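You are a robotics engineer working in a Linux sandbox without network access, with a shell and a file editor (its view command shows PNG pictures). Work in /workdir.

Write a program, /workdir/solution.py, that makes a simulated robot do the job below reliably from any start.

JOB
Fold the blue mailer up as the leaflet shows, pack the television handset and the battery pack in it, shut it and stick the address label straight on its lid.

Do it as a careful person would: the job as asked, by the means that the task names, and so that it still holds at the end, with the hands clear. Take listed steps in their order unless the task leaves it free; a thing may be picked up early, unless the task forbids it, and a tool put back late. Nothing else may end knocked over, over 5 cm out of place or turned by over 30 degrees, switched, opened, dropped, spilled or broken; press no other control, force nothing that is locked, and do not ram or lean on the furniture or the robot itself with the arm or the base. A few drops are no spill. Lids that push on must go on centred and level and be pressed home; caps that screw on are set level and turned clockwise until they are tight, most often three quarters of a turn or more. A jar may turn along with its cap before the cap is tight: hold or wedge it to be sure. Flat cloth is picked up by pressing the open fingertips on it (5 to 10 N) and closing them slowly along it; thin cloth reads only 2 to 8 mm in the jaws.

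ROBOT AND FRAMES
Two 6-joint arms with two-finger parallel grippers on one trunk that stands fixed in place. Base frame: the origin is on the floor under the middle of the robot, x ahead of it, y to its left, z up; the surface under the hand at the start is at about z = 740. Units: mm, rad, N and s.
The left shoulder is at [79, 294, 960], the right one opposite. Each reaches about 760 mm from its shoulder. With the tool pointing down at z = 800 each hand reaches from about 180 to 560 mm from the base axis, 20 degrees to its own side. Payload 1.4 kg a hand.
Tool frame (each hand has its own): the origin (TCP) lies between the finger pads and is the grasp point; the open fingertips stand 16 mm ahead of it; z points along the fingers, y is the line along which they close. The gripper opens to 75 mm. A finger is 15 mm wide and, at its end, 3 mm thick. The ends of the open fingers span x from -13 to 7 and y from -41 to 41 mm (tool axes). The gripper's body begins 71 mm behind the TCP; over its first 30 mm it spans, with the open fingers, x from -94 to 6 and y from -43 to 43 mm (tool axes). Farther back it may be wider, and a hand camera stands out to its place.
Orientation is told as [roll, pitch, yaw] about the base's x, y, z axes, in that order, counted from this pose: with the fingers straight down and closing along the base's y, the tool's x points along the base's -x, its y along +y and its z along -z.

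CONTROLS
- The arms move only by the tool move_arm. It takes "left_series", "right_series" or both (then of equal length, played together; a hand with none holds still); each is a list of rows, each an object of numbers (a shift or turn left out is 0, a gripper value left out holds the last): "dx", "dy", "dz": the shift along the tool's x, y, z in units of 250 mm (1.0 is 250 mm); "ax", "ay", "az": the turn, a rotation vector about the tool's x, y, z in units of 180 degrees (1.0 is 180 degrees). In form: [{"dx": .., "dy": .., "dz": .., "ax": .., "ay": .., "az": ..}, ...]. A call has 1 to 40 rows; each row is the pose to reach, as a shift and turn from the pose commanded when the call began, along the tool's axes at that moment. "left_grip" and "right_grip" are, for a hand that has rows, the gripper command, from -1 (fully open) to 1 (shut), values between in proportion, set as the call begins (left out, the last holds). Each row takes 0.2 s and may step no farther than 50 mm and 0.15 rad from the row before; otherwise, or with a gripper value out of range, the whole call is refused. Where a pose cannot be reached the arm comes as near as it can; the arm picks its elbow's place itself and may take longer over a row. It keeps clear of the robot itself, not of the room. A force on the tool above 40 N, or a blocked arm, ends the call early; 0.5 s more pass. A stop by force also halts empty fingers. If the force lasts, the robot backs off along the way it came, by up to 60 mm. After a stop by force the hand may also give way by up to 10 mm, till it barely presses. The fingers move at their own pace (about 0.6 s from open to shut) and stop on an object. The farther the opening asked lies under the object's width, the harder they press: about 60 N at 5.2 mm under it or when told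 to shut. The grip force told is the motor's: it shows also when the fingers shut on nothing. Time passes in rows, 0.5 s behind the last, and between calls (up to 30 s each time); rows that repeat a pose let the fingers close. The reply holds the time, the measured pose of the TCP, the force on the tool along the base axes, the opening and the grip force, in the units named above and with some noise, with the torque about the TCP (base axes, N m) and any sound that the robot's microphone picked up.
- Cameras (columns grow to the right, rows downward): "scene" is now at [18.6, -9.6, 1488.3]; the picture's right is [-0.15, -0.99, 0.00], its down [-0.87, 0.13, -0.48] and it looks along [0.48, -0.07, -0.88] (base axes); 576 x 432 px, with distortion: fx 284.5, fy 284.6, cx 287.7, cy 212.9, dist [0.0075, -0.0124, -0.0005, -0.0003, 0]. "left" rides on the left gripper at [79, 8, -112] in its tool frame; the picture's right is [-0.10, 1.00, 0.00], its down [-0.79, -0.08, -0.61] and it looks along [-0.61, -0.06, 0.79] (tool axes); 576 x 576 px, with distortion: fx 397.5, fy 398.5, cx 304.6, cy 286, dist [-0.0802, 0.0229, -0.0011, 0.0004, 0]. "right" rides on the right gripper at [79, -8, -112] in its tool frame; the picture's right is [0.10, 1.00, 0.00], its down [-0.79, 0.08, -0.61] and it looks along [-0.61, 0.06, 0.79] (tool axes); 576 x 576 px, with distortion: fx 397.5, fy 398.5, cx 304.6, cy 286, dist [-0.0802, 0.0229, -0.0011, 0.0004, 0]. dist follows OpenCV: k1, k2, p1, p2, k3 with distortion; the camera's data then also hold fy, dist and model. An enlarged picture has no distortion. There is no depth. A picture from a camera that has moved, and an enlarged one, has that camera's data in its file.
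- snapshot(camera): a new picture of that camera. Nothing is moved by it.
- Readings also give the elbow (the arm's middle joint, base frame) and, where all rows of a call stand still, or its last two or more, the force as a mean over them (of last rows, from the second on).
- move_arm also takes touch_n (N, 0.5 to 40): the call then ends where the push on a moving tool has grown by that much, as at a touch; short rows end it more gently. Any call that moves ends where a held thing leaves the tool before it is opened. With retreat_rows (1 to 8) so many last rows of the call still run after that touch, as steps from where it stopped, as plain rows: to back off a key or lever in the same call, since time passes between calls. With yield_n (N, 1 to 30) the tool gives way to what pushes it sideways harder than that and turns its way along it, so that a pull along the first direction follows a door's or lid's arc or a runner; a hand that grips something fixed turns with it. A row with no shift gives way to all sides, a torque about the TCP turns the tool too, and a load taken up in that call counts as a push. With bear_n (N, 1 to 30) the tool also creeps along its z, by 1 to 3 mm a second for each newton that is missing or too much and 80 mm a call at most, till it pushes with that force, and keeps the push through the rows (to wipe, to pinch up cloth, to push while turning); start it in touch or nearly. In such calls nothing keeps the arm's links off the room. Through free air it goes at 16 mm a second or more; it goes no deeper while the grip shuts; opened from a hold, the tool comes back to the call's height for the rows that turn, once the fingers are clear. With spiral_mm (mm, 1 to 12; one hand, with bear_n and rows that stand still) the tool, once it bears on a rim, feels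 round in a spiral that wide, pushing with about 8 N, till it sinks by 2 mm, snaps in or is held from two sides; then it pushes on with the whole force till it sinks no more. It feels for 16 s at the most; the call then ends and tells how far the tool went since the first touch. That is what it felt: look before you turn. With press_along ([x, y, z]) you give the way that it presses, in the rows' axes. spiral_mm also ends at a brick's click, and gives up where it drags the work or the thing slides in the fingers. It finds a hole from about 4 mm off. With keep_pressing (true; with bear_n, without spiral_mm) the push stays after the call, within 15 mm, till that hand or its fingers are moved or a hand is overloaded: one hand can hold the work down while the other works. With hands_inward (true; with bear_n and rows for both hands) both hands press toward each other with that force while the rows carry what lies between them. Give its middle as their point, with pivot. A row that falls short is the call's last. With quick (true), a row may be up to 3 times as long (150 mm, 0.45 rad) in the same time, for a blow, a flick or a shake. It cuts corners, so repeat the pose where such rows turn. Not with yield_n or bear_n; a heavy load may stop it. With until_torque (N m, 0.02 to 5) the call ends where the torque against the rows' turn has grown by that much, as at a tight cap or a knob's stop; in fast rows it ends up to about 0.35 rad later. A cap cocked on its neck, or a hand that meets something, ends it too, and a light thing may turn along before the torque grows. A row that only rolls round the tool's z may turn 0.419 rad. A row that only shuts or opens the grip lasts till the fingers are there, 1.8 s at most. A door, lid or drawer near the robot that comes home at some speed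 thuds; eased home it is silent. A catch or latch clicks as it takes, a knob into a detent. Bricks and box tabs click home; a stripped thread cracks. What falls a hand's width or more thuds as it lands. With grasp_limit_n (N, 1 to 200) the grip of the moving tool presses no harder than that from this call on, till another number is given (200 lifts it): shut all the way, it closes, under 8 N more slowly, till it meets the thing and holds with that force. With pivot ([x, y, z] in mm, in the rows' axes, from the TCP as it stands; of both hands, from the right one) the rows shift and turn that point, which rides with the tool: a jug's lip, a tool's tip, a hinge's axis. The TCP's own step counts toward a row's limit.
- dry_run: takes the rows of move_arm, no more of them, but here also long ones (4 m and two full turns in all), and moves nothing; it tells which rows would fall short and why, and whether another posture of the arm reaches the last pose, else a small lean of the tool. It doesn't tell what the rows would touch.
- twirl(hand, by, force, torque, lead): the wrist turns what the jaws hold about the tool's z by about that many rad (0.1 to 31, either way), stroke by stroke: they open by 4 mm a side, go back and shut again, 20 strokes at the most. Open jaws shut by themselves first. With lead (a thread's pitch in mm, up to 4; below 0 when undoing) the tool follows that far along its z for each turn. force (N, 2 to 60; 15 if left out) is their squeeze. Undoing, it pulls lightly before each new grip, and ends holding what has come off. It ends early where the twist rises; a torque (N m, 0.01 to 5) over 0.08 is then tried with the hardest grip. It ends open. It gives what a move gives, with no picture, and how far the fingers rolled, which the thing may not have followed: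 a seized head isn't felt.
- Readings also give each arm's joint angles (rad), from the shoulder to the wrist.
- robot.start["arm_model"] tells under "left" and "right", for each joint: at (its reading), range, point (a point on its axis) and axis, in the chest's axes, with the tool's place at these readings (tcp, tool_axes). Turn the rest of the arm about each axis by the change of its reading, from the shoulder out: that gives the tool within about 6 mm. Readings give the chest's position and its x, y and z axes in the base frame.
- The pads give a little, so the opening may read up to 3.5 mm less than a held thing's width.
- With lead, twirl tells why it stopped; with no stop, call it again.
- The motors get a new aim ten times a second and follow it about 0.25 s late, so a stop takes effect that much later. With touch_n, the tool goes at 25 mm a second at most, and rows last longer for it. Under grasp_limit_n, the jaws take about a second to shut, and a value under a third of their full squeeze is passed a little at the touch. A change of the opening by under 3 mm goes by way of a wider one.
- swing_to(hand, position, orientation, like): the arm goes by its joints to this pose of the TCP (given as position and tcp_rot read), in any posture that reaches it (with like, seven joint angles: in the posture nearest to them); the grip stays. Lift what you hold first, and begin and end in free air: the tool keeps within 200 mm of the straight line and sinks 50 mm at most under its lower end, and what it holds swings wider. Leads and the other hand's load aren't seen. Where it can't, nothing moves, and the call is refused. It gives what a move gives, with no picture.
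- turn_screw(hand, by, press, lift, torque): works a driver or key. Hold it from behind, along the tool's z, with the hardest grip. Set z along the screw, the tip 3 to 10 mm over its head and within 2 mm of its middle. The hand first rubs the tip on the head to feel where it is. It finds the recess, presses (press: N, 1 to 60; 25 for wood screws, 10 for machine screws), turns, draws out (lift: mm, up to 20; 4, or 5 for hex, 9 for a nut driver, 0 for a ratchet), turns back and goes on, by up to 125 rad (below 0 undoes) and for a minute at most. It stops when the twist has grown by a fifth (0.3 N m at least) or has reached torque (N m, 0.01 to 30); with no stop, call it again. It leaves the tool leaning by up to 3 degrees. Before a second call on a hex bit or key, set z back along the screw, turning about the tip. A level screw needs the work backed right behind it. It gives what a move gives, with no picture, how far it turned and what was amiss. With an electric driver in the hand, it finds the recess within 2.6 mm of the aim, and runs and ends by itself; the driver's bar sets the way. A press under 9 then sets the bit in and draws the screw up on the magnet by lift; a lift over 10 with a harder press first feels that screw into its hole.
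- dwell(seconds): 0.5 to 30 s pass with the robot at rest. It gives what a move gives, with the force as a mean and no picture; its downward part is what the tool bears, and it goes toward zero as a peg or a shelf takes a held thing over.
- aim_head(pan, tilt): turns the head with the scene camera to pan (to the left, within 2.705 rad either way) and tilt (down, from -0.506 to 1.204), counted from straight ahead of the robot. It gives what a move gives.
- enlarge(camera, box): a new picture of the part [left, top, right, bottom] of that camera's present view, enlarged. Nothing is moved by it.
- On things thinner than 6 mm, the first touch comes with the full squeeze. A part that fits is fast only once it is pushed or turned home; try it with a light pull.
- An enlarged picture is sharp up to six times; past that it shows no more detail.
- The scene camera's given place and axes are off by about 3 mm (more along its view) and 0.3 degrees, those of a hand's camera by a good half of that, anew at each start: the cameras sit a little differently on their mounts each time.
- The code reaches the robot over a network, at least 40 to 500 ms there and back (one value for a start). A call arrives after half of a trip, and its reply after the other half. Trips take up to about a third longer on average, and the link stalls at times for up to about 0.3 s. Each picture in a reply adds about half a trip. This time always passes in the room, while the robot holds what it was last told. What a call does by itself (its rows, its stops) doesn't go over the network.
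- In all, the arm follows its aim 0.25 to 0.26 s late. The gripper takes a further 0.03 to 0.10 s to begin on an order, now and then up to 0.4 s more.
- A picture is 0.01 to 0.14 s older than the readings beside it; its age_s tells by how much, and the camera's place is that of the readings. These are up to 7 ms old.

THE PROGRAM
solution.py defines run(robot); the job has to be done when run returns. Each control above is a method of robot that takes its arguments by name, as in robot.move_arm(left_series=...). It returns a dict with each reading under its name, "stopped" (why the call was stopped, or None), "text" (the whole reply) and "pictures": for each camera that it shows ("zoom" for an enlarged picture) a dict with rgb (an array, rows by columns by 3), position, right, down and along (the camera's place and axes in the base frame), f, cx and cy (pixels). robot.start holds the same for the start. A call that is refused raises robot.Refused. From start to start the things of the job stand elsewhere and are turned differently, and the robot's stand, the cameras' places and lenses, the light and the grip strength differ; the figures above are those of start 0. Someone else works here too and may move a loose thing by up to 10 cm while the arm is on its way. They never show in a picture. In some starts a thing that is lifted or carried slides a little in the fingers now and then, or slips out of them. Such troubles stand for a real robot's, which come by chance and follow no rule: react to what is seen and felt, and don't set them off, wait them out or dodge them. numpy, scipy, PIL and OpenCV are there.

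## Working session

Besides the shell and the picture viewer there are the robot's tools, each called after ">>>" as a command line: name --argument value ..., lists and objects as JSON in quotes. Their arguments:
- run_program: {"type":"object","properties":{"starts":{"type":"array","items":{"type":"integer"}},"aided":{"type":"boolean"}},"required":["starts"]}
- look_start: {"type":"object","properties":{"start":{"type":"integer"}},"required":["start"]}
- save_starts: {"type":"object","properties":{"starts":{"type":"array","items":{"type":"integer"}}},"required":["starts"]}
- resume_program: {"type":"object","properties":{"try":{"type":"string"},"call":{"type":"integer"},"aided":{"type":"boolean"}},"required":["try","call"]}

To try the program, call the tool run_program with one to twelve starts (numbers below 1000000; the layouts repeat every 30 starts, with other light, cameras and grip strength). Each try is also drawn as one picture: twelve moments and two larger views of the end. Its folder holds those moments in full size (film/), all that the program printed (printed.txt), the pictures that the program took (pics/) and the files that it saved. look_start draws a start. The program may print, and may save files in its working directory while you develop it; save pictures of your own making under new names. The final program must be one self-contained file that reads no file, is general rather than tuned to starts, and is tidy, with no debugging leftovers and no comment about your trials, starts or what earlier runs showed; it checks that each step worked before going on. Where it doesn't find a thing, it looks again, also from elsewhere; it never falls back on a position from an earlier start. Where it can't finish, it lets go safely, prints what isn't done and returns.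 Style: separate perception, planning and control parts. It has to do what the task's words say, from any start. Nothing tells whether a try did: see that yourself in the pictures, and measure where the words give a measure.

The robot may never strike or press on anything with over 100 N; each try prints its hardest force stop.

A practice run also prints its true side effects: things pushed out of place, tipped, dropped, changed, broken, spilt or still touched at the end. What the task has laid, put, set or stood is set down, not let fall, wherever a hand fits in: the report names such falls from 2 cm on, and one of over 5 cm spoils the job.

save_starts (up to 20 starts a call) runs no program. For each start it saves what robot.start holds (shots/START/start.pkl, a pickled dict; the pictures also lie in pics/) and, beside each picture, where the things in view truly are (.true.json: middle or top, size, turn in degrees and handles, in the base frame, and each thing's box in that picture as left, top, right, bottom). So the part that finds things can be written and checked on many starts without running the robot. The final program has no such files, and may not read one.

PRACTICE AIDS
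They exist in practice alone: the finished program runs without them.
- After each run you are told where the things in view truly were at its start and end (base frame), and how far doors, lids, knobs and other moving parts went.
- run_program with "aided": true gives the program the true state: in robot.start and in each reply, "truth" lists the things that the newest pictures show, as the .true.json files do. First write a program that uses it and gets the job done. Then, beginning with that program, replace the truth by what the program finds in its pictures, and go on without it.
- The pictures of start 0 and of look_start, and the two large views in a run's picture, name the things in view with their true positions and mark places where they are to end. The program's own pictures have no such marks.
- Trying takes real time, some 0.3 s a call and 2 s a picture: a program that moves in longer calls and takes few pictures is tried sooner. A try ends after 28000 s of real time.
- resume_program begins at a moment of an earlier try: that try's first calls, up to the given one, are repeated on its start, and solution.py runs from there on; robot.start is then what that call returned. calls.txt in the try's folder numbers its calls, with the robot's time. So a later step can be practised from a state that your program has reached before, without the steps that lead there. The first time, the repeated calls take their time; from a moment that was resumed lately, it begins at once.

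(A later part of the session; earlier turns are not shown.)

```bash
cd /workdir; cat /tmp/roll.py; cat dev/h.py; cat dev/sim.py; cat dev/aided.py dev/r14.py dev/ld.py
```

```text
import sys
exec(open('/workdir/dev/h.py').read())
def state(F=80,B=81,**more):
    A={'front':F,'back':B,'lid':-32,('wing',RIGHT):19}
    for s in SIDES: A['front ear',s]=A['back ear',s]=89
    return A
def setup(A,du=0,place=(410,70,-90),mu=(.52,.5,.4)):
    sim=Sim(Place(*place),mu=mu); j=Job(sim); j.park(gaps={1:0,-1:0}); sim.set_angles(A); sim.run(.5,None); j.look(); j.mailer.place.y-=du; DEV['place']=true_place(); return sim,j
if __name__=='__main__':
    t=time.time(); sim,j=setup(state()); sim.rec=True
    try: j.roll_side_wall(RIGHT)
    except Setback as e: print(e)
    print(time.time()-t)
import glob
open('/tmp/all.py','w').write(''.join(open(f).read() for f in sorted(glob.glob('/workdir/src/*.py'))))
for f_ in ['/tmp/all.py','/workdir/dev/dev.py','/workdir/dev/sim.py','/workdir/dev/aided.py']: exec(compile(open(f_).read(),f_,'exec'))
from PIL import Image,ImageDraw
DEV['echo']=True
ITEMS=[('television handset',(136,42,18),Place(380,380,30),.11,(30,30,30)),('battery pack',(60,45,16),Place(520,360,10),.08,(230,200,30))]
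def film(sim,calls=None,n=12,eye=(-250,-420,330),at=(0,20,50),cols=4,size=(380,300),f=560,out='/workdir/pics/s.png',place=None,times=None):
    F=[x for x in sim.frames if calls is None or calls[0]<=x[1]<=calls[1]]; P=place or sim.place()[0]; ims=[]
    for i in (np.linspace(0,len(F)-1,n).round().astype(int) if times is None else [np.argmin([abs(x[0]-t) for x in F]) for t in times]):
        im=Image.fromarray(sim.draw(P.world(eye),P.world(at),size,f,F[i][2])); ImageDraw.Draw(im).text((3,3),f'[{F[i][1]}] {F[i][0]:.1f}',fill=(200,0,0),font_size=14); ims.append(np.array(im))
    while len(ims)%cols: ims.append(ims[0]*0)
    Image.fromarray(np.vstack([np.hstack(ims[k:k+cols]) for k in range(0,len(ims),cols)])).save(out)
class Eyes:
    def __init__(s,body): pass
def keep(sim,j,name):
    pickle.dump((sim.save(),{s:(tuple(h.told[:4]),vars(h.told.way),h.sag) for s,h in j.hands.items()}),open(f'/tmp/state_{name}.pkl','wb'))
def back(sim,j,name):
    st,H=pickle.load(open(f'/tmp/state_{name}.pkl','rb')); sim.load(st); r=sim.reply()
    for s,h in j.hands.items(): h.read(r); h.told=Row(*H[s][0],Way(**H[s][1])); h.sag=H[s][2]
    j.look()
exec(open('/workdir/dev/clear.py').read())
DEV['quiet']=('park','aided_look','reach','bear')
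class Kin(Sim):
    """no physics: the arms stand where they are told, less the push"""
    def run(s,T,path):
        for h in s.arms:
            if path and h in path: s.qc[h]=path[h][-1]
            s.d.qpos[s.jq[h]]=s.qc[h] if not hasattr(s,'job') else s.goal.get(h,s.qc[h])
        mujoco.mj_kinematics(s.m,s.d)
def kin(place,angles,items=()):
    sim=Kin(place,items); j=Job(sim); sim.job=j; sim.goal={}; rows0=j.body._rows
    def rows(ways):
        r=rows0(ways)
        for s in r: sim.goal[HAND_NAME[s]]=r[s][-1].goal
        return r
    j.body._rows=rows; j.park(gaps={1:0,-1:0}); sim.set_angles(angles); j.look(); return sim,j
Kin.__name__='Sim'
def scan(tag,angles,f,places):
    """plan a step without physics at several places; print the worst margins"""
    global log
    old=log; out=[]
    for P in places:
        near={}
        def log(*a):
            if str(a[0]).strip()=='NEAR':
                for k,v in a[1].items():
                    if v[0]<near.get(k,(99,))[0]: near[k]=v
        try: sim,j=kin(Place(*P),angles); f(j); r=''
        except Setback as e: r=str(e)[4:]
        out.append(f"{P}: {r} "+' '.join(f'{k}={v[0]}'+(' '+v[2] if len(v)>2 else '') for k,v in near.items()))
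    log=old; print(tag,' | '.join(out))
"""My own rough physics model (from measurements) with the robot's call interface."""
import mujoco, pickle, time
from copy import deepcopy
from scipy.spatial import ConvexHull
def nm(k): return k if isinstance(k,str) else k[0].replace(' ','_')+('R' if k[1]>0 else 'L')
TRUTHNAME={'front':'front wall','back':'back wall','lid':'lid','flap':'tuck flap'}
for s_,w_ in((1,'right'),(-1,'left')):
    for k_,t_ in(('front ear','front ear'),('back ear','back ear'),('wing','lid wing'),('outer','outer wall'),('top','wall top'),('inner','inner wall')): TRUTHNAME[k_,s_]=w_+' '+t_
def S(a,k=1e-3): return ' '.join(f'{x*k:.6g}' for x in np.ravel(a))
def QU(R): return S(np.roll(Rotation.from_matrix(R).as_quat(),1),1)
def finger_pieces(s):
    L=[(16,-6,8,3),(0,-19.5,8,6),(-15,-32,8,8),(-36,-50,9,15),(-58,-90,10,22)]
    return [np.array([(x,s*y,z) for z,a,b,t in L[i:i+2] for x in(a,b) for y in(0,t)],float) for i in range(4)]
def cyl(c0,c1,r,n=12):
    c0,c1=np.array(c0,float),np.array(c1,float); z=unit(c1-c0); x=unit(np.cross(z,[.3,.5,.81])); y=np.cross(z,x)
    return np.array([c+r*(x*cos(a)+y*sin(a)) for c in(c0,c1) for a in np.arange(n)*360/n])
def box(lo,hi): return np.array([(x,y,z) for x in(lo[0],hi[0]) for y in(lo[1],hi[1]) for z in(lo[2],hi[2])],float)
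def hand_pieces(side):
    return {'body':box((-94,-43,-90),(6,43,-60)),'motor':cyl((-44,0,-88),(-44,0,-170),35),'stick':cyl((0,0,-105),(85,-8*side,-125),7,6),
            'cam':(box((-21,-21,-25),(21,21,2))@turn(V,-37.6).T+(79,-8*side,-112))}
class Refused(Exception): pass
class Sim:
    Refused=Refused
    def __init__(s,place,items=(),feeder=None,mu=(0.52,0.5,0.4),seed=0,kk=1.0,neg=140):
        st=pickle.load(open('/workdir/shots/7/start.pkl','rb')); s.model=st['arm_model']; s.shapes=[]; meshes=[]
        def geom(name,body,P,col,cls,mass=None):
            meshes.append(f'<mesh name="{name}" vertex="{S(P)}" inertia="convex"/>'); s.shapes.append((name,body,P,col))
            return f'<geom name="{name}" type="mesh" mesh="{name}" class="{cls}" '+(f'mass="{mass}"' if mass else '')+'/>'
        s.arms={h:Arm(s.model[h],vec(0,0,960)) for h in('left','right')}; X=''; act=''; excl=''
        for side in SIDES:
            h=HAND_NAME[side]; A=s.arms[h]; close=''
            for j in range(6):
                X+=f'<body name="{h}{j}" gravcomp="1"><joint name="{h}{j}" pos="{S(A.points[j])}" axis="{S(A.axes[j],1)}" ref="{A.home[j]}" range="{A.low[j]} {A.high[j]}" armature="{.032 if j<3 else .002}" damping="{5 if j<3 else 1.2}" frictionloss="{[.35,1.05,.95,.07,.07,.07][j]}" solimpfriction=".99 .999 .001" solreffriction=".004 1"/>'
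                X+=f'<inertial pos="{S((A.points[j]+A.points[min(j+1,5)])/2)}" mass="{[.3,1.4,1,.45,.4,.3][j]}" diaginertia=".001 .001 .001"/>'; close+='</body>'
                act+=f'<position joint="{h}{j}" kp="{80 if j<3 else 10}"/>'
                if j in(1,2): X+=geom(f'{h}_link{j}',f'{h}{j}',cyl(A.points[j],A.points[j+1],34),(225,225,225),h)
                if j==3:
                    X+=geom(f'{h}_wrist',f'{h}{j}',cyl(A.points[3]-A.axes[3]*35,A.points[3]+A.axes[3]*35,34),(70,70,70),h)
                    X+=geom(f'{h}_wrist2',f'{h}{j}',cyl(A.tcp+A.tool@(-44,0,-166)+A.axes[4]*-30,A.tcp+A.tool@(-44,0,-166)+A.axes[4]*100,31),(70,70,70),h)
            X+=f'<body name="{h}tool" pos="{S(A.tcp)}" quat="{QU(A.tool)}" gravcomp="1">'
            for n,P in hand_pieces(side).items(): X+=geom(f'{h}_{n}',h+'tool',P,(90,90,90),h,.08)
            for f in(1,-1):
                X+=f'<body name="{h}f{f}" gravcomp="1"><joint name="{h}f{f}" type="slide" axis="0 {f} 0" range="0 .0375" solreflimit=".004 1" solimplimit=".99 .999 .001" armature=".3" damping="60"/>'
                for i,P in enumerate(finger_pieces(f)): X+=geom(f'{h}_f{"+" if f>0 else "-"}{i}',f'{h}f{f}',P,(140,120,110),h,.01)
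                X+='</body>'; act+=f'<position joint="{h}f{f}" kp="23000" forcerange="-60 60"/>'
            X+='</body>'+close
        def slab(out,panel,name):
            P=out.copy()
            lines=[PANELS[k] for k in PANELS if PANELS[k].parent==name]+([panel] if panel.parent else [])
            for L in lines:
                n=np.cross(L.axis,UP); d=(P-L.hinge)@n; sg=np.sign(d.mean())
                P+=np.where(np.abs(d)<.5,sg*1.15,0)[:,None]*n
            return np.vstack([P+UP*1.1,P-UP*1.1])
        def body(k):
            p=PANELS[k]; n=nm(k); o=''
            area=abs(np.cross(p.outline,np.roll(p.outline,-1,0))[:,2].sum())/2; m=area*.5e-6
            if p.parent is None:
                o+=f'<body name="base" pos="{S(place.origin)}" quat="{QU(place.axes)}"><freejoint name="box"/>'
                parts=[((-89.5,-52.9),(89.5,52.9))]+[((min(a*93,a*97.2),-52.9),(max(a*93,a*97.2),52.9)) for a in(1,-1)]
                for i,(lo,hi) in enumerate(parts): o+=geom(f'base{i}','base',box((*lo,0),(*hi,2.2)),(60,110,190),'card',m if i==0 else 1e-4)
            else:
                d=(p.outline-p.hinge)@np.cross(p.axis,UP); on=p.outline[np.abs(d)<.5]@p.axis; K=kk*.25*(on.max()-on.min())/108
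                o+=f'<body name="{n}"><joint name="{n}" pos="{S(p.hinge)}" axis="{S(p.axis,1)}" range="{np.radians(-neg)} {np.radians(140)}" stiffness="{K}" damping="{K*.03}" frictionloss="{K*.025}" armature="2e-5" solreflimit=".004 1" solimplimit=".97 .99 .001"/>'
                o+=geom(n,n,slab(p.outline,p,k),(60,110,190),'card',m)
                if k[0]=='inner':
                    for a in(1,-1): o+=geom(f'{n}tab{a}',n,np.array([(k[1]*u,a*v,w) for u,v in((224,17),(227.3,19.5),(227.3,36.5),(224,39)) for w in(0,2.2)]),(220,220,240),'card',1e-5)
            return o+''.join(body(c) for c in PANELS if PANELS[c].parent==k)+'</body>'
        X+=body('base'); s.items=items
        for name,size,pl,mass,col in items:
            n=name.split()[0]; X+=f'<body name="{n}" pos="{S(pl.origin+UP*size[2]/2)}" quat="{QU(pl.axes)}"><freejoint/>'+geom(n,n,box(-np.array(size)/2,np.array(size)/2),col,'item',mass)+'</body>'
        X+=geom('plate','world',box((-100,-450,800),(150,450,848)),(50,50,55),'plate')
        if feeder: X+=geom('feeder','world',feeder.world(box((-60,-60,0),(60,60,75))),(40,40,50),'item')
        s.shapes.append(('table','world',box((150,-550,730),(800,550,740)),(130,150,135)))
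        xml=f'''<mujoco><compiler angle="radian" autolimits="true"/><option timestep=".002" integrator="implicitfast" cone="elliptic" impratio="10"><flag multiccd="enable"/></option>
<default><geom solref=".004 1" solimp=".97 .995 .001" condim="3"/>
<default class="left"><geom contype="1" conaffinity="14" friction="{mu[0]}" priority="2"/></default><default class="right"><geom contype="2" conaffinity="13" friction="{mu[0]}" priority="2"/></default>
<default class="card"><geom contype="4" conaffinity="7" friction="{mu[2]}"/></default><default class="item"><geom contype="4" conaffinity="7" friction=".6" priority="1"/></default><default class="plate"><geom contype="8" conaffinity="0"/></default></default>
<asset>{''.join(meshes)}</asset><worldbody><geom name="table" type="plane" pos="0 0 .74" size="2 2 1" contype="4" conaffinity="7" friction="{mu[1]}" priority="1"/>{X}</worldbody>
<equality>{''.join(f'<joint joint1="{h}f1" joint2="{h}f-1" solref=".004 1" solimp=".99 .999 .001"/>' for h in s.arms)}</equality>
<contact><exclude body1="leftf1" body2="leftf-1"/>{''.join(f'<exclude body1="{nm(("outer",a))}" body2="{nm(("inner",a))}"/>' for a in SIDES)}</contact><actuator>{act}</actuator></mujoco>'''
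        s.m=mujoco.MjModel.from_xml_string(xml); s.d=mujoco.MjData(s.m); m=s.m
        s.jq={h:np.array([m.joint(f'{h}{j}').qposadr[0] for j in range(6)]) for h in s.arms}; s.ja={'right':np.arange(6),'left':np.arange(8,14)}
        s.keys=[k for k in PANELS if k!='base']; s.hq=np.array([m.joint(nm(k)).qposadr[0] for k in s.keys])
        s.hj=np.array([m.joint(nm(k)).id for k in s.keys]); s.hl=kk*np.array([crease_length(k)*{'top':.77,'inner':.8}.get(k[0],1) for k in s.keys])
        s.qc={h:A.home.copy() for h,A in s.arms.items()}; s.cmd={h:A.pose(A.home) for h,A in s.arms.items()}; s.g={h:.0375 for h in s.arms}; s.gc=dict(s.g)
        for h in s.arms:
            for f in(1,-1): s.d.qpos[m.joint(f'{h}f{f}').qposadr[0]]=.0375
        s.frames=[]; s.seen={}; s.n=0; s.rec=False; s.verbose=True; s.run(0.1,None); s.start=dict(s.reply(),arm_model=s.model)
    def save(s): return deepcopy((s.d.qpos.copy(),s.d.qvel.copy(),s.m.qpos_spring.copy(),s.qc,s.cmd,s.g,s.gc,s.m.actuator_forcerange.copy()))
    def load(s,x):
        q,v,r,s.qc,s.cmd,s.g,s.gc,fr=deepcopy(x); s.d.qpos[:]=q; s.d.qvel[:]=v; s.m.qpos_spring[s.hq]=r[s.hq]; s.m.actuator_forcerange[:]=fr; mujoco.mj_forward(s.m,s.d)
    def set_angles(s,A):
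        for k,a in A.items(): i=s.hq[s.keys.index(k)]; s.d.qpos[i]=s.m.qpos_spring[i]=np.radians(a)
    def run(s,T,path):
        m,d=s.m,s.d; f=np.zeros(6)
        for i in range(int(round(T/.02))):
            for h in s.arms:
                if path and h in path:
                    Q=path[h]; t=np.clip((i*.02-.15)/.2,0,len(Q)-1); k=min(int(t),len(Q)-2); s.qc[h]=Q[k]+(Q[k+1]-Q[k])*(t-k)
                d.ctrl[s.ja[h]]=s.qc[h]; s.gc[h]+=np.clip(s.g[h]-s.gc[h],-.0013,.0013); d.ctrl[s.ja[h][-1]+1:s.ja[h][-1]+3]=s.gc[h]
            mujoco.mj_step(m,d,10)
            q=d.qpos[s.hq]; r=m.qpos_spring[s.hq]; y=np.radians(15)
            sg=np.sign(q); aq=np.abs(q); ar=r*sg; on=(aq>y)&(aq-ar>y)
            ar=np.where(on,np.maximum(ar,.55*(aq-y)),ar); ar=np.where(on&(.68*(aq-y)>ar),ar+(.68*(aq-y)-ar)*.02/5,ar); m.qpos_spring[s.hq]=np.where(on,ar*sg,r)
            ar=np.abs(m.qpos_spring[s.hq]); far=y+ar/.55; m.jnt_stiffness[s.hj]=s.hl*1.08/1000/(far-ar)
            if i%3==0:
                for c in range(d.ncon):
                    a,b=m.geom(d.contact.geom1[c]).name,m.geom(d.contact.geom2[c]).name
                    if b.startswith(('left','right')) and not a.startswith(('left','right')): a,b=b,a
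                    if a.startswith(('left','right')):
                        mujoco.mj_contactForce(m,d,c,f); s.seen[a,b]=max(s.seen.get((a,b),0),np.linalg.norm(f[:3]))
            if s.rec and i%10==0: s.frames.append((d.time,s.n,d.qpos.copy()))
    def place(s):
        b=s.d.body('base'); R=b.xmat.reshape(3,3); return Place(*(b.xpos[:2]*1000),np.degrees(np.arctan2(R[1,0],R[0,0]))),np.degrees(np.arccos(min(1,R[2,2])))
    def angles(s): return dict(zip(s.keys,np.degrees(s.d.qpos[s.hq])))
    def reply(s):
        pl,tilt=s.place(); r={'t':round(s.d.time,1),'stopped':None,'text':'','pictures':{},'chest position':[0,0,960.]}
        r['truth']=[{'name':'blue mailer','centre':[pl.x,pl.y,741],'yaw':pl.yaw,'tilt':round(tilt)}]+[{'name':'blue mailer '+TRUTHNAME[k],'now':a} for k,a in s.angles().items()]
        for name,*_ in s.items:
            b=s.d.body(name.split()[0]); R=b.xmat.reshape(3,3); r['truth'].append({'name':name,'centre':(b.xpos*1000).round(1).tolist(),'yaw':np.degrees(np.arctan2(R[1,0],R[0,0])),'tilt':round(np.degrees(np.arccos(min(1,R[2,2]))))})
        for h,A in s.arms.items():
            q=s.d.qpos[s.jq[h]]; p,R=A.pose(q); w=-np.linalg.solve(A.jacobian(q,np.zeros(3)).T,(s.qc[h]-q)*np.r_[[8e4]*3,[1e4]*3])
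            r.update({h+'_position':p,h+'_tcp_rot':Rotation.from_matrix(R@TOOL_DOWN).as_euler('xyz'),h+'_joint angles':np.insert(q,2,0),h+'_wrist_force':w[:3],h+'_torque':w[3:]/1000,
                      h+'_finger_gap':sum(s.d.joint(f'{h}f{f}').qpos[0] for f in(1,-1))*1000,h+'_grasp_force':abs(s.d.actuator_force[s.ja[h][-1]+1])})
        return r
    def move_arm(s,left_series=None,right_series=None,left_grip=None,right_grip=None,grasp_limit_n=None,**k):
        path={}; s.n+=1
        for h,rows,g in(('left',left_series,left_grip),('right',right_series,right_grip)):
            if not rows: continue
            p0,R0=s.cmd[h]; Q=[s.qc[h]]; prev=(p0,R0); assert len(rows)<=40
            for r in rows:
                p=p0+R0@vec(*(r.get(a,0) for a in('dx','dy','dz')))*250; R=R0@rotation(vec(*(r.get(a,0) for a in('ax','ay','az')))*np.pi)
                assert np.linalg.norm(p-prev[0])<=50 and np.linalg.norm(rotvec(R@prev[1].T))<=.15; prev=(p,R)
                q,e=s.arms[h].solve(p,R,Q[-1]); Q.append(q)
                if e>1: print('SIM falls short',h,p.round(),round(e,1))
            s.cmd[h]=prev; path[h]=Q; n=len(rows)
            if g is not None: s.g[h]=(1-g)/2*.0375-(.0026 if g==1 else 0)
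            if grasp_limit_n: a=s.ja[h][-1]+1; s.m.actuator_forcerange[a:a+2]=(-min(60,grasp_limit_n),60)
        s.run(n*.2+.7,path); return s.reply()
    def dwell(s,seconds): s.n+=1; s.run(seconds,None); return s.reply()
    def snapshot(s,camera): return {'truth':s.reply()['truth'],'pictures':{},'text':'','stopped':None}
    def contacts(s):
        o={}
        for (a,b),f in s.seen.items():
            if f>.3 and not(a[:5]==b[:5]): o.setdefault(a.replace('left_','L.').replace('right_','R.'),[]).append(f'{b}:{f:.0f}')
        s.seen={}; return ' '.join(f'{a}>{",".join(v)}' for a,v in sorted(o.items()))
    def draw(s,eye,at,size=(400,300),f=520,qpos=None):
        d=s.d
        if qpos is not None: d=mujoco.MjData(s.m); d.qpos[:]=qpos; mujoco.mj_kinematics(s.m,d)
        eye=np.array(eye,float); z=unit(at-eye); x=unit(np.cross(z,UP)); C=np.array([x,np.cross(z,x),z]); Wd,H=size
        im=np.full((H,Wd,3),245,np.uint8); Z=np.zeros((H,Wd)); ID=np.zeros((H,Wd),np.int32); gx,gy=np.meshgrid((np.arange(Wd)-Wd/2)/f,(np.arange(H)-H/2)/f); fid=0
        for name,body,P,col in s.shapes:
            if name=='plate' or 'link1' in name: continue
            b=d.body(body); Pw=P@b.xmat.reshape(3,3).T+b.xpos*1000; Pc=(Pw-eye)@C.T
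            if Pc[:,2].min()<20 and name!='table': continue
            hull=ConvexHull(Pc); eqs=np.unique(hull.equations.round(4),axis=0)
            for e in eqs:
                if e[3]<=0: continue
                on=Pc[np.abs(Pc@e[:3]+e[3])<.15]
                if len(on)<3: continue
                mask=np.zeros((H,Wd),np.uint8)
                if name=='table':
                    if abs((e[:3]@C)[2])<.9: continue
                    mask[:]=1
                else: cv2.fillConvexPoly(mask,cv2.convexHull((on[:,:2]/on[:,2:]*f+(Wd/2,H/2)).round().astype(np.int32)),1)
                yy,xx=np.nonzero(mask); inv=np.clip(-(gx[yy,xx]*e[0]+gy[yy,xx]*e[1]+e[2])/e[3],0 if name=='table' else 1/on[:,2].max(),1 if name=='table' else 1/on[:,2].min()); k=inv>Z[yy,xx]; yy,xx=yy[k],xx[k]
                Z[yy,xx]=inv[k]; im[yy,xx]=np.array(col)*(.65+.35*((e[:3]@C)@unit(vec(-.3,-.4,.85)))); fid+=1; ID[yy,xx]=fid if name[:4] not in('left','righ') else hash(name)%9999+1000
        im[(ID!=np.roll(ID,1,0))|(ID!=np.roll(ID,1,1))]//=2
        return im
from copy import deepcopy
def biased(j,name='blue mailer'):
    t=true_place(name); b=getattr(j,'bias',(0,0,0)); return Place(t.x+b[0],t.y+b[1],t.yaw+b[2])
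def save_look(j,pictures,kind,**more):
    DEV['looks']=DEV.get('looks',0)+1
    P=[dict(png=cv2.imencode('.png',p.raw['rgb'])[1],data={k:v for k,v in p.raw.items() if k!='rgb'},position=p.position,axes=p.axes) for p in pictures]
    pickle.dump(dict(pictures=P,truth=deepcopy(DEV['truth']),n=DEV['n'],bias=getattr(j,'bias',None),hands={s:(h.pose(),h.gap) for s,h in j.hands.items()},**more),open(f"{kind}_{DEV['n']:04d}.pkl",'wb'))
_init=Picture.__init__
def _pinit(self,data): _init(self,data); self.raw=data
Picture.__init__=_pinit
def aided_look(self, expected={}):
    if type(self.body.robot).__name__ == 'Sim':
        self.body.call('snapshot', camera='scene'); self.mailer = Mailer(true_place(), true_angles()); DEV['place'] = self.mailer.place; return
    sides=self.withdraw(); m=self.mailer; n0=DEV['n']
    pts=np.vstack([folded(A,k,q) for A in(m.angles,{**m.angles,**expected}) for k in PANELS for q in PANELS[k].outline])
    pts=np.vstack([pts+d for d in((30,30,0),(-30,-30,0))])
    pictures=[self.eyes.scene(m.place.world(pts))]+[self.eyes.hand(s) for s in sides]
    save_look(self,pictures,'look',prior=(vars(m.place),dict(m.angles)),expected=expected,holder=self.holder,n0=n0)
    self.mailer=Mailer(biased(self),true_angles()); DEV['place']=self.mailer.place; DEV['age']=DEV['n']-n0; log('##',truth_text()); DEV['age']=0
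Job.look = aided_look
_find=find_thing
def find_thing(picture,thing,near=None):
    got=_find(picture,thing,near); j=DEV['job']; t=biased(j,thing.name) if thing.name in DEV['truth'] else None
    if t and thing is LABEL: t.yaw-=90
    save_look(j,[picture],'thing',thing=thing.name,near=near and vars(near))
    log('   found',thing.name,'near' if near else '',got and t and vec(got.x-t.x,got.y-t.y,wrap(got.yaw-t.yaw,180)))
    if got is None and near and t: return replace(t,yaw=180+wrap(t.yaw,180))
    return got
def set_bias(j):
    t=true_place(); p=j.mailer.place; j.bias=(p.x-t.x,p.y-t.y,wrap(p.yaw-t.yaw)); log('bias',vec(*j.bias))
def things(j):
    for n in('television handset','battery pack','address label'):
        t=DEV['truth'].get(n)
        if t: log('   ',n,j.mailer.place.local(vec(*t['centre'])).round(),round(wrap(t['yaw']-j.mailer.place.yaw)),t.get('tilt'),'age',DEV['n']-t['n'])
QUIET=('scene','hand','park','checkpoint','bear','withdraw','calibrate','reach','lift_off','locate','take','grip_tray','release_tray','let_go','lay_aside','twist_ear','fold_wing','fold_flap','grip_wing','release_wing','wait','crease')
def after(j,step):
    if 'pack' in step.name: things(j)
    if 'slide' not in step.name: checkpoint(j,str(DEV['n']+1))
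def label(j):
    l=j.locate(LABEL); grasp,place=j.choose_label_grasp(l); log('label',grasp,place)
    if not j.lies_at(place,25,6): j.turn_box(place); j.look()
    j.go({RIGHT:[on_label(l,grasp)[0].moved(UP*50)]},{RIGHT:OPEN},step=45,free=True); l=j.locate_closely(LABEL,l)
    j.take_label(l,grasp); j.eyes.hand(RIGHT); j.lay_label(grasp); j.look(); things(j); j.rub_label(LABEL_SPOT); j.look(); things(j)
def rest(j):
    for c in(j.next_fold,j.next_packing,j.next_shutting): j.work_through(c)
    label(j); j.park()
@guarded
def run(robot):
    DEV['quiet']=QUIET; DEV['after']=after
    j=DEV['job']=Job(robot); log(time.ctime()); j.prepare(); set_bias(j); things(j); log(truth_text()); checkpoint(j,'flat'); log(time.ctime())
    rest(j)
exec(open('/workdir/dev/h.py').read())
import pickle,glob
def load(f):
    d=pickle.load(open(f,'rb')); P=[]
    for p in d['pictures']:
        q=Picture(dict(p['data'],rgb=cv2.imdecode(p['png'],1))); q.position,q.axes=p['position'],p['axes']; P.append(q)
    return d,P
```

```bash
cd /workdir; ls runs | tail -30 | tr '\n' ' '; grep -n "roll the" runs/083_start*/log.txt | head -20; awk '/--- roll the right wall/{c++} c==1' runs/083_start2/log.txt | cut -c1-200 | head -40
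```

```text
064_start19 065_start19 066_start19 067_start19 068_start19 069_start19 070_start19 071_start19 072_start19 073_start19 074_start19 075_start19 076_start19 077_start19 078_start19 079_start19 080_start19 081_start13 081_start18 081_start4 082_start13 082_start18 082_start4 082_start7 083_start11 083_start17 083_start18 083_start2 083_start4 083_start7 runs/083_start17/log.txt:147:--- roll the right wall (call 354)
runs/083_start17/log.txt:189:--- roll the right wall (call 394)
runs/083_start17/log.txt:205:--- roll the right wall (call 415)
runs/083_start17/log.txt:223:--- roll the right wall (call 435)
runs/083_start17/log.txt:241:--- roll the right wall (call 455)
runs/083_start18/log.txt:103:--- roll the right wall (call 305)
runs/083_start18/log.txt:134:--- roll the right wall (call 342)
runs/083_start18/log.txt:152:--- roll the right wall (call 362)
runs/083_start18/log.txt:181:--- roll the right wall (call 396)
runs/083_start18/log.txt:210:--- roll the right wall (call 426)
runs/083_start2/log.txt:78:--- roll the right wall (call 231)
runs/083_start2/log.txt:102:--- roll the right wall (call 258)
runs/083_start2/log.txt:122:--- roll the right wall (call 285)
runs/083_start2/log.txt:132:--- roll the right wall (call 295)
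runs/083_start2/log.txt:152:--- roll the right wall (call 322)
runs/083_start2/log.txt:174:<run_path>.Setback: could not roll the right wall
runs/083_start4/log.txt:161:--- roll the right wall (call 373)
runs/083_start4/log.txt:193:--- roll the right wall (call 411)
runs/083_start4/log.txt:224:--- roll the right wall (call 442)
runs/083_start4/log.txt:260:--- roll the right wall (call 476)
--- roll the right wall (call 231)
[235] pry<roll_side_wall t=523 |r[222  -3  -2] P[-8.3  0.6 -3.7] g0 |l[-46  -4   3] P[  5.3   0.3 -19.5] g0 box(408,73,-88,t0) B=82 Rbe=89
[236] pry<roll_side_wall t=528 |r[196  -2  62] P[-2.4  0.5 -0.5] g0 Ro=11 Rt=28 Ri=15
[237] insist<roll_side_wall t=532 |r[163   0  13] P[-4.4  0.4 -2. ] g0 Ro=9 Rt=42 Ri=12
[238] insist<roll_side_wall t=535 |r[94  0 75] P[-0.8 -0.1 -0.6] g0 Ro=88 Rt=22 Ri=4
[239] insist<roll_side_wall t=537 |r[72  1 55] P[-1.  -0.  -1.3] g56 B=81 Rfe=96 Rbe=95 Ro=91 Rt=73 Ri=12
[240] insist<roll_side_wall t=538 |r[75  2 48] P[-0.5 -0.3 -2.4] g50 B=82 Rt=80 Ri=25
[241] insist<roll_side_wall t=540 |r[75  2 41] P[ 0.1  0.1 -2.9] g45 B=83 Rfe=92 Rbe=93 Ro=90 Rt=85 Ri=35
[242] insist<roll_side_wall t=541 |r[81  2 32] P[-0.   0.2 -3.2] g34 Rbe=92 Ro=89 Rt=86 Ri=55
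[243] insist<roll_side_wall t=543 |r[89  3 27] P[-0.3  0.  -2.7] g20 Ro=90 Ri=78
[244] insist<lock_tabs t=544 |r[92  3 28] P[ 0.4 -0.5 -2.8] g11 B=82 Rfe=89 Rbe=89 Rt=70 Ri=106
[245] insist<lock_tabs t=546 |r[93  2 27] P[ 0.2 -0.5 -4.7] g9 Rfe=90 Rbe=90 Rt=69 Ri=111
[246] insist<lock_tabs t=550 |r[95  2 10] P[ -0.1  -0.3 -15.2] g9 Rt=76 Ri=104
[247] insist<lock_tabs t=551 |r[93  3 10] P[ 0.3 -0.9 -0.4] g9
[248] insist<lock_tabs t=552 |r[95  0 10] P[-0.  -0.3 -1. ] g22 Rfe=89 Rbe=89 Ri=103
[249] insist<lock_tabs t=553 |r[93  0 11] P[ 1.6 -2.   4.3] g10 |l[-44  -1   6] P[  2.2   0.4 -21. ] g0
      > stopped in row 2 (left hand): the force on the tool passed its limit at 40 N (the readings are from after the stop); the commanded pose is now the measured one Rfe=90 Rbe=90 Ri=104
!!! setback stopped in row 2 (left hand): the force on the tool passed its limit at 40 N (the readings are from after the stop); the commanded pose is now the measured one
[250] insist<recover t=554 |r[93  0 11] P[ 0.  0. -0.] g24 Rfe=89 Rbe=89
[251] insist<recover t=557 |r[102 -15 131] P[-0.1 -0.  -0.4] g24
[252] insist<recover t=558 |l[-45  -1   5] P[0.1 0.  0.6] g14
[253] insist<recover t=560 |l[-80 -11 129] P[-0.5  0.2  3. ] g14
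## box(408,73,-88,t0) F=83? B=82? L=-32? Rfe=89 Rbe=89? Rw=17 Ro=90 Rt=76 Ri=104 Lfe=89 Lbe=85
=== checkpoint 258 at call 258
```

```bash
cd /workdir; cat dev/dev.py; grep -l "click" runs/0[4-8]*/log.txt | tr '\n' ' '
```

```text
# ---- development helpers (never part of the final file) ----
import os, pickle, time
np.set_printoptions(precision=1, suppress=True, linewidth=200)
TRUTHNAME = {'front': 'front wall', 'back': 'back wall', 'lid': 'lid', 'flap': 'tuck flap'}
SHORT = {'front': 'F', 'back': 'B', 'lid': 'L', 'flap': 'T'}
for s_, w_ in ((1, 'right'), (-1, 'left')):
    for k_, t_, a_ in (('front ear', 'front ear', 'fe'), ('back ear', 'back ear', 'be'), ('wing', 'lid wing', 'w'), ('outer', 'outer wall', 'o'), ('top', 'wall top', 't'), ('inner', 'inner wall', 'i')):
        TRUTHNAME[k_, s_] = w_ + ' ' + t_; SHORT[k_, s_] = w_[0].upper() + a_
DEV = {'n': 0, 'truth': {}, 'file': None, 'place': None, 'tag': '', 'echo': False}
def log(*a):
    line = ' '.join(str(x) for x in a)
    if DEV['echo']: print(line); return
    if DEV['file'] is None: DEV['file'] = open('log.txt', 'w')
    DEV['file'].write(line + '\n'); DEV['file'].flush()
def take_truth(reply):
    for t in reply.get('truth') or []: DEV['truth'][t['name']] = dict(t, n=DEV['n'])
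def true_angles():
    return {k: DEV['truth'].get('blue mailer ' + n, {'now': 0.0})['now'] for k, n in TRUTHNAME.items()}
def true_place(name='blue mailer'):
    t = DEV['truth'][name]; return Place(t['centre'][0], t['centre'][1], t['yaw'])
def angle_text(A): return ' '.join(f'{SHORT[k]}={a:.0f}' + '?' * (DEV['truth'].get('blue mailer ' + TRUTHNAME[k], {}).get('n', 0) < DEV['n'] - DEV.get('age', 0)) for k, a in A.items() if abs(a) > 1.5)
def truth_text():
    if 'blue mailer' not in DEV['truth']: return ''
    p = true_place(); return f"box({p.x:.0f},{p.y:.0f},{p.yaw:.0f},t{DEV['truth']['blue mailer'].get('tilt')}) " + angle_text(true_angles())
def trace(body, name, reply):
    import sys
    DEV['n'] += 1; take_truth(reply)
    f = sys._getframe(2); names = []
    while f and len(names) < 2:
        if f.f_code.co_name not in ('go', 'call', 'wait', '<lambda>', '<listcomp>', '<dictcomp>', 'move'): names.append(f.f_code.co_name)
        f = f.f_back
    o = f"[{DEV['n']}] {'<'.join(names)}"
    if 'left_position' in reply:
        P = DEV['place'] or Place(0, 0, 0); o += f" t={reply['t']:.0f}"
        for h in body.hands.values():
            if np.linalg.norm(h.read_tcp - getattr(h, 'logged', 0)) > 1.5 or abs(h.gap - getattr(h, 'lgap', 0)) > 1.5:
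                o += f" |{h.name[0]}{P.local(h.point()).round().astype(int)} P{(h.push() @ P.axes).round(1)} g{h.gap:.0f}"+(f" plan{P.local(h.way.point+h.way.axes@(TIP-h.way.at)).round().astype(int)}{(h.way.force@P.axes).round().astype(int)}" if DEV.get('plan') else ''); h.logged = h.read_tcp; h.lgap = h.gap
        for line in reply['text'].split('\n'):
            if line and not line.startswith(('t:', 'left_', 'right_', 'chest', 'head', 'left joints', 'right joints', 'stops so far')): o += '\n      > ' + line[:200]
    quiet = DEV.get('quiet') and any(q in names[0] for q in DEV['quiet']) and '>' not in o
    if reply.get('truth') and not quiet:
        now = truth_text().split(); o += ' ' + ' '.join(x for x in now if x not in DEV.get('last', ()) and x[-1] != '?'); DEV['last'] = [x.rstrip('?') for x in now]
    if type(body.robot).__name__ == 'Sim': o += '   ' + body.robot.contacts()
    if not quiet: log(o.rstrip())
def guarded(f):
    def run(robot):
        import traceback
        t0 = time.time(); take_truth(robot.start)
        try: f(robot)
        except Exception as e: log(traceback.format_exc()); print('EXC', repr(e)[:150])
        log('real time', round(time.time() - t0))
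    return run
def enc(x, memo):
    t = type(x)
    if t.__name__ in ('Thing',): return ('@thing', x.name)
    if isinstance(x, tuple) and hasattr(x, '_fields'): return ('@nt', t.__name__, [enc(v, memo) for v in x])
    if t is set: return ('@set', [enc(v, memo) for v in x])
    if t in (list, tuple): return t(enc(v, memo) for v in x)
    if t is dict: return ('@dict', [(enc(k, memo), enc(v, memo)) for k, v in x.items()])
    if globals().get(t.__name__) is t and hasattr(x, '__dict__'):
        if id(x) in memo: return ('@ref', id(x))
        memo[id(x)] = 1
        return ('@obj', t.__name__, id(x), {k: enc(v, memo) for k, v in vars(x).items() if k not in ('robot', 'go') and not (t.__name__ == 'Picture' and k in ('rgb', 'blue', 'green', 'light', 'raw'))})
    return x
def dec(x, memo):
    if type(x) is tuple and x and isinstance(x[0], str):
        if x[0] == '@thing': return [t for t in (HANDSET, BATTERY, LABEL, FEEDER) if t.name == x[1]][0]
        if x[0] == '@nt': return globals()[x[1]](*[dec(v, memo) for v in x[2]])
        if x[0] == '@dict': return {dec(k, memo): dec(v, memo) for k, v in x[1]}
        if x[0] == '@set': return {dec(v, memo) for v in x[1]}
        if x[0] == '@ref': return memo[x[1]]
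        if x[0] == '@obj':
            o = memo[x[2]] = object.__new__(globals()[x[1]]); o.__dict__.update({k: dec(v, memo) for k, v in x[3].items()}); return o
    if type(x) in (list, tuple): return type(x)(dec(v, memo) for v in x)
    return x
def checkpoint(job, name):
    if type(job.body.robot).__name__ == 'Sim': return
    job.body.wait(0.5)
    pickle.dump((enc(job, {}), DEV['n'], DEV['truth']), open(f'ck_{name}.pkl', 'wb')); log(f"=== checkpoint {name} at call {DEV['n']}"); print('ck', name, DEV['n'])
def restore(robot, run, name):
    import glob
    x, DEV['n'], DEV['truth'] = pickle.load(open(glob.glob(f'/workdir/runs/{run}*/ck_{name}.pkl')[0], 'rb'))
    job = dec(x, {}); [setattr(h,'lead',np.zeros(6)) for h in job.hands.values()]; job.body.robot = robot; job.body.clicks = 0; DEV['job'] = job; job.go = job.body.go; DEV['place'] = job.mailer.place; take_truth(robot.start)
    for h in job.hands.values():
        before = h.read_tcp; h.read(robot.start); log('restored', h.name, h.read_tcp - before)
    return job
BALLS=np.array([[93, 1, -121, 8], [89, 0, -35, 6], [-20, -16, -60, 17], [24, -106, -93, -6], [-44, -3, -216, 43], [-152, -44, -94, -6], [-114, 85, -103, -10], [-148, -5, -29, -31], [-118, -8, -197, 25], [-118, 0, -165, 32], [-80, -30, -28, 2], [18, 6, -155, 19], [-56, -27, -180, 14], [-173, -79, -72, -14], [-96, 16, -75, 8], [-32, 5, -176, 31], [-54, -4, -30, 10], [-88, -47, -76, 4]],float); BLINK=[5, 5, 5, 5, 5, 5, 5, 5, 4, 4, 5, 2, 4, 2, 5, 5, 5, 5]
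def link_frames(arm,q):
    total,shift,out=np.eye(3),np.zeros(3),[]
    for point,axis,angle in zip(arm.points,arm.axes,q-arm.home):
        step=rotation(axis*angle); shift=shift+total@(point-step@point); total=total@step
        M=np.eye(4); M[:3,:3]=total; M[:3,3]=shift; out.append(M)
    return np.array(out)
def balls(arm,q,cache={}):
    key=arm.points[0,1]>0
    if key not in cache:
        T=np.eye(4); T[:3,3],T[:3,:3]=arm.pose(np.zeros(6)); cache[key]=np.linalg.inv(link_frames(arm,np.zeros(6)))@T
    M=(link_frames(arm,q)@cache[key])[BLINK]; return np.einsum('kij,kj->ki',M[:,:3,:3],BALLS[:,:3])+M[:,:3,3]
def arms_gap(a,b):
    D=np.linalg.norm(a[:,None]-b[None],axis=2)-BALLS[:,3][:,None]-BALLS[:,3][None]; i,j=np.unravel_index(D.argmin(),D.shape)
    return D.min(),f'{BLINK[i]}{BALLS[i,:3].astype(int).tolist()}>{BLINK[j]}{BALLS[j,:3].astype(int).tolist()}'.replace(' ','')
def check_rows(body,rows):
    worst={}; q={s:h.arm.solve(h.told.tcp,h.told.axes,h.told.goal)[0] for s,h in body.hands.items()}
    for i in range(0,len(next(iter(rows.values())))):
        for s in rows:
            r=rows[s][i]; h=body.hands[s]; q[s]=h.arm.solve(r.tcp,r.axes,q[s])[0]
            for k,x in((h.name+' trunk',trunk_gap(r.tcp,r.axes)+8),(h.name+' joint',np.degrees(np.minimum(q[s]-h.arm.low,h.arm.high-q[s]).min())*4)):
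                if x<worst.get(k,(8,))[0]: worst[k]=(round(x),i)
        x,w=arms_gap(*(balls(body.hands[s].arm,q[s]) for s in(LEFT,RIGHT)))
        if x<worst.get('arms',(8,))[0]: worst['arms']=(round(x),i,w)
    if worst: log('   NEAR',worst)
runs/067_start19/log.txt runs/068_start19/log.txt runs/069_start19/log.txt runs/071_start19/log.txt runs/072_start19/log.txt runs/073_start19/log.txt runs/083_start17/log.txt runs/083_start18/log.txt runs/083_start4/log.txt 
```

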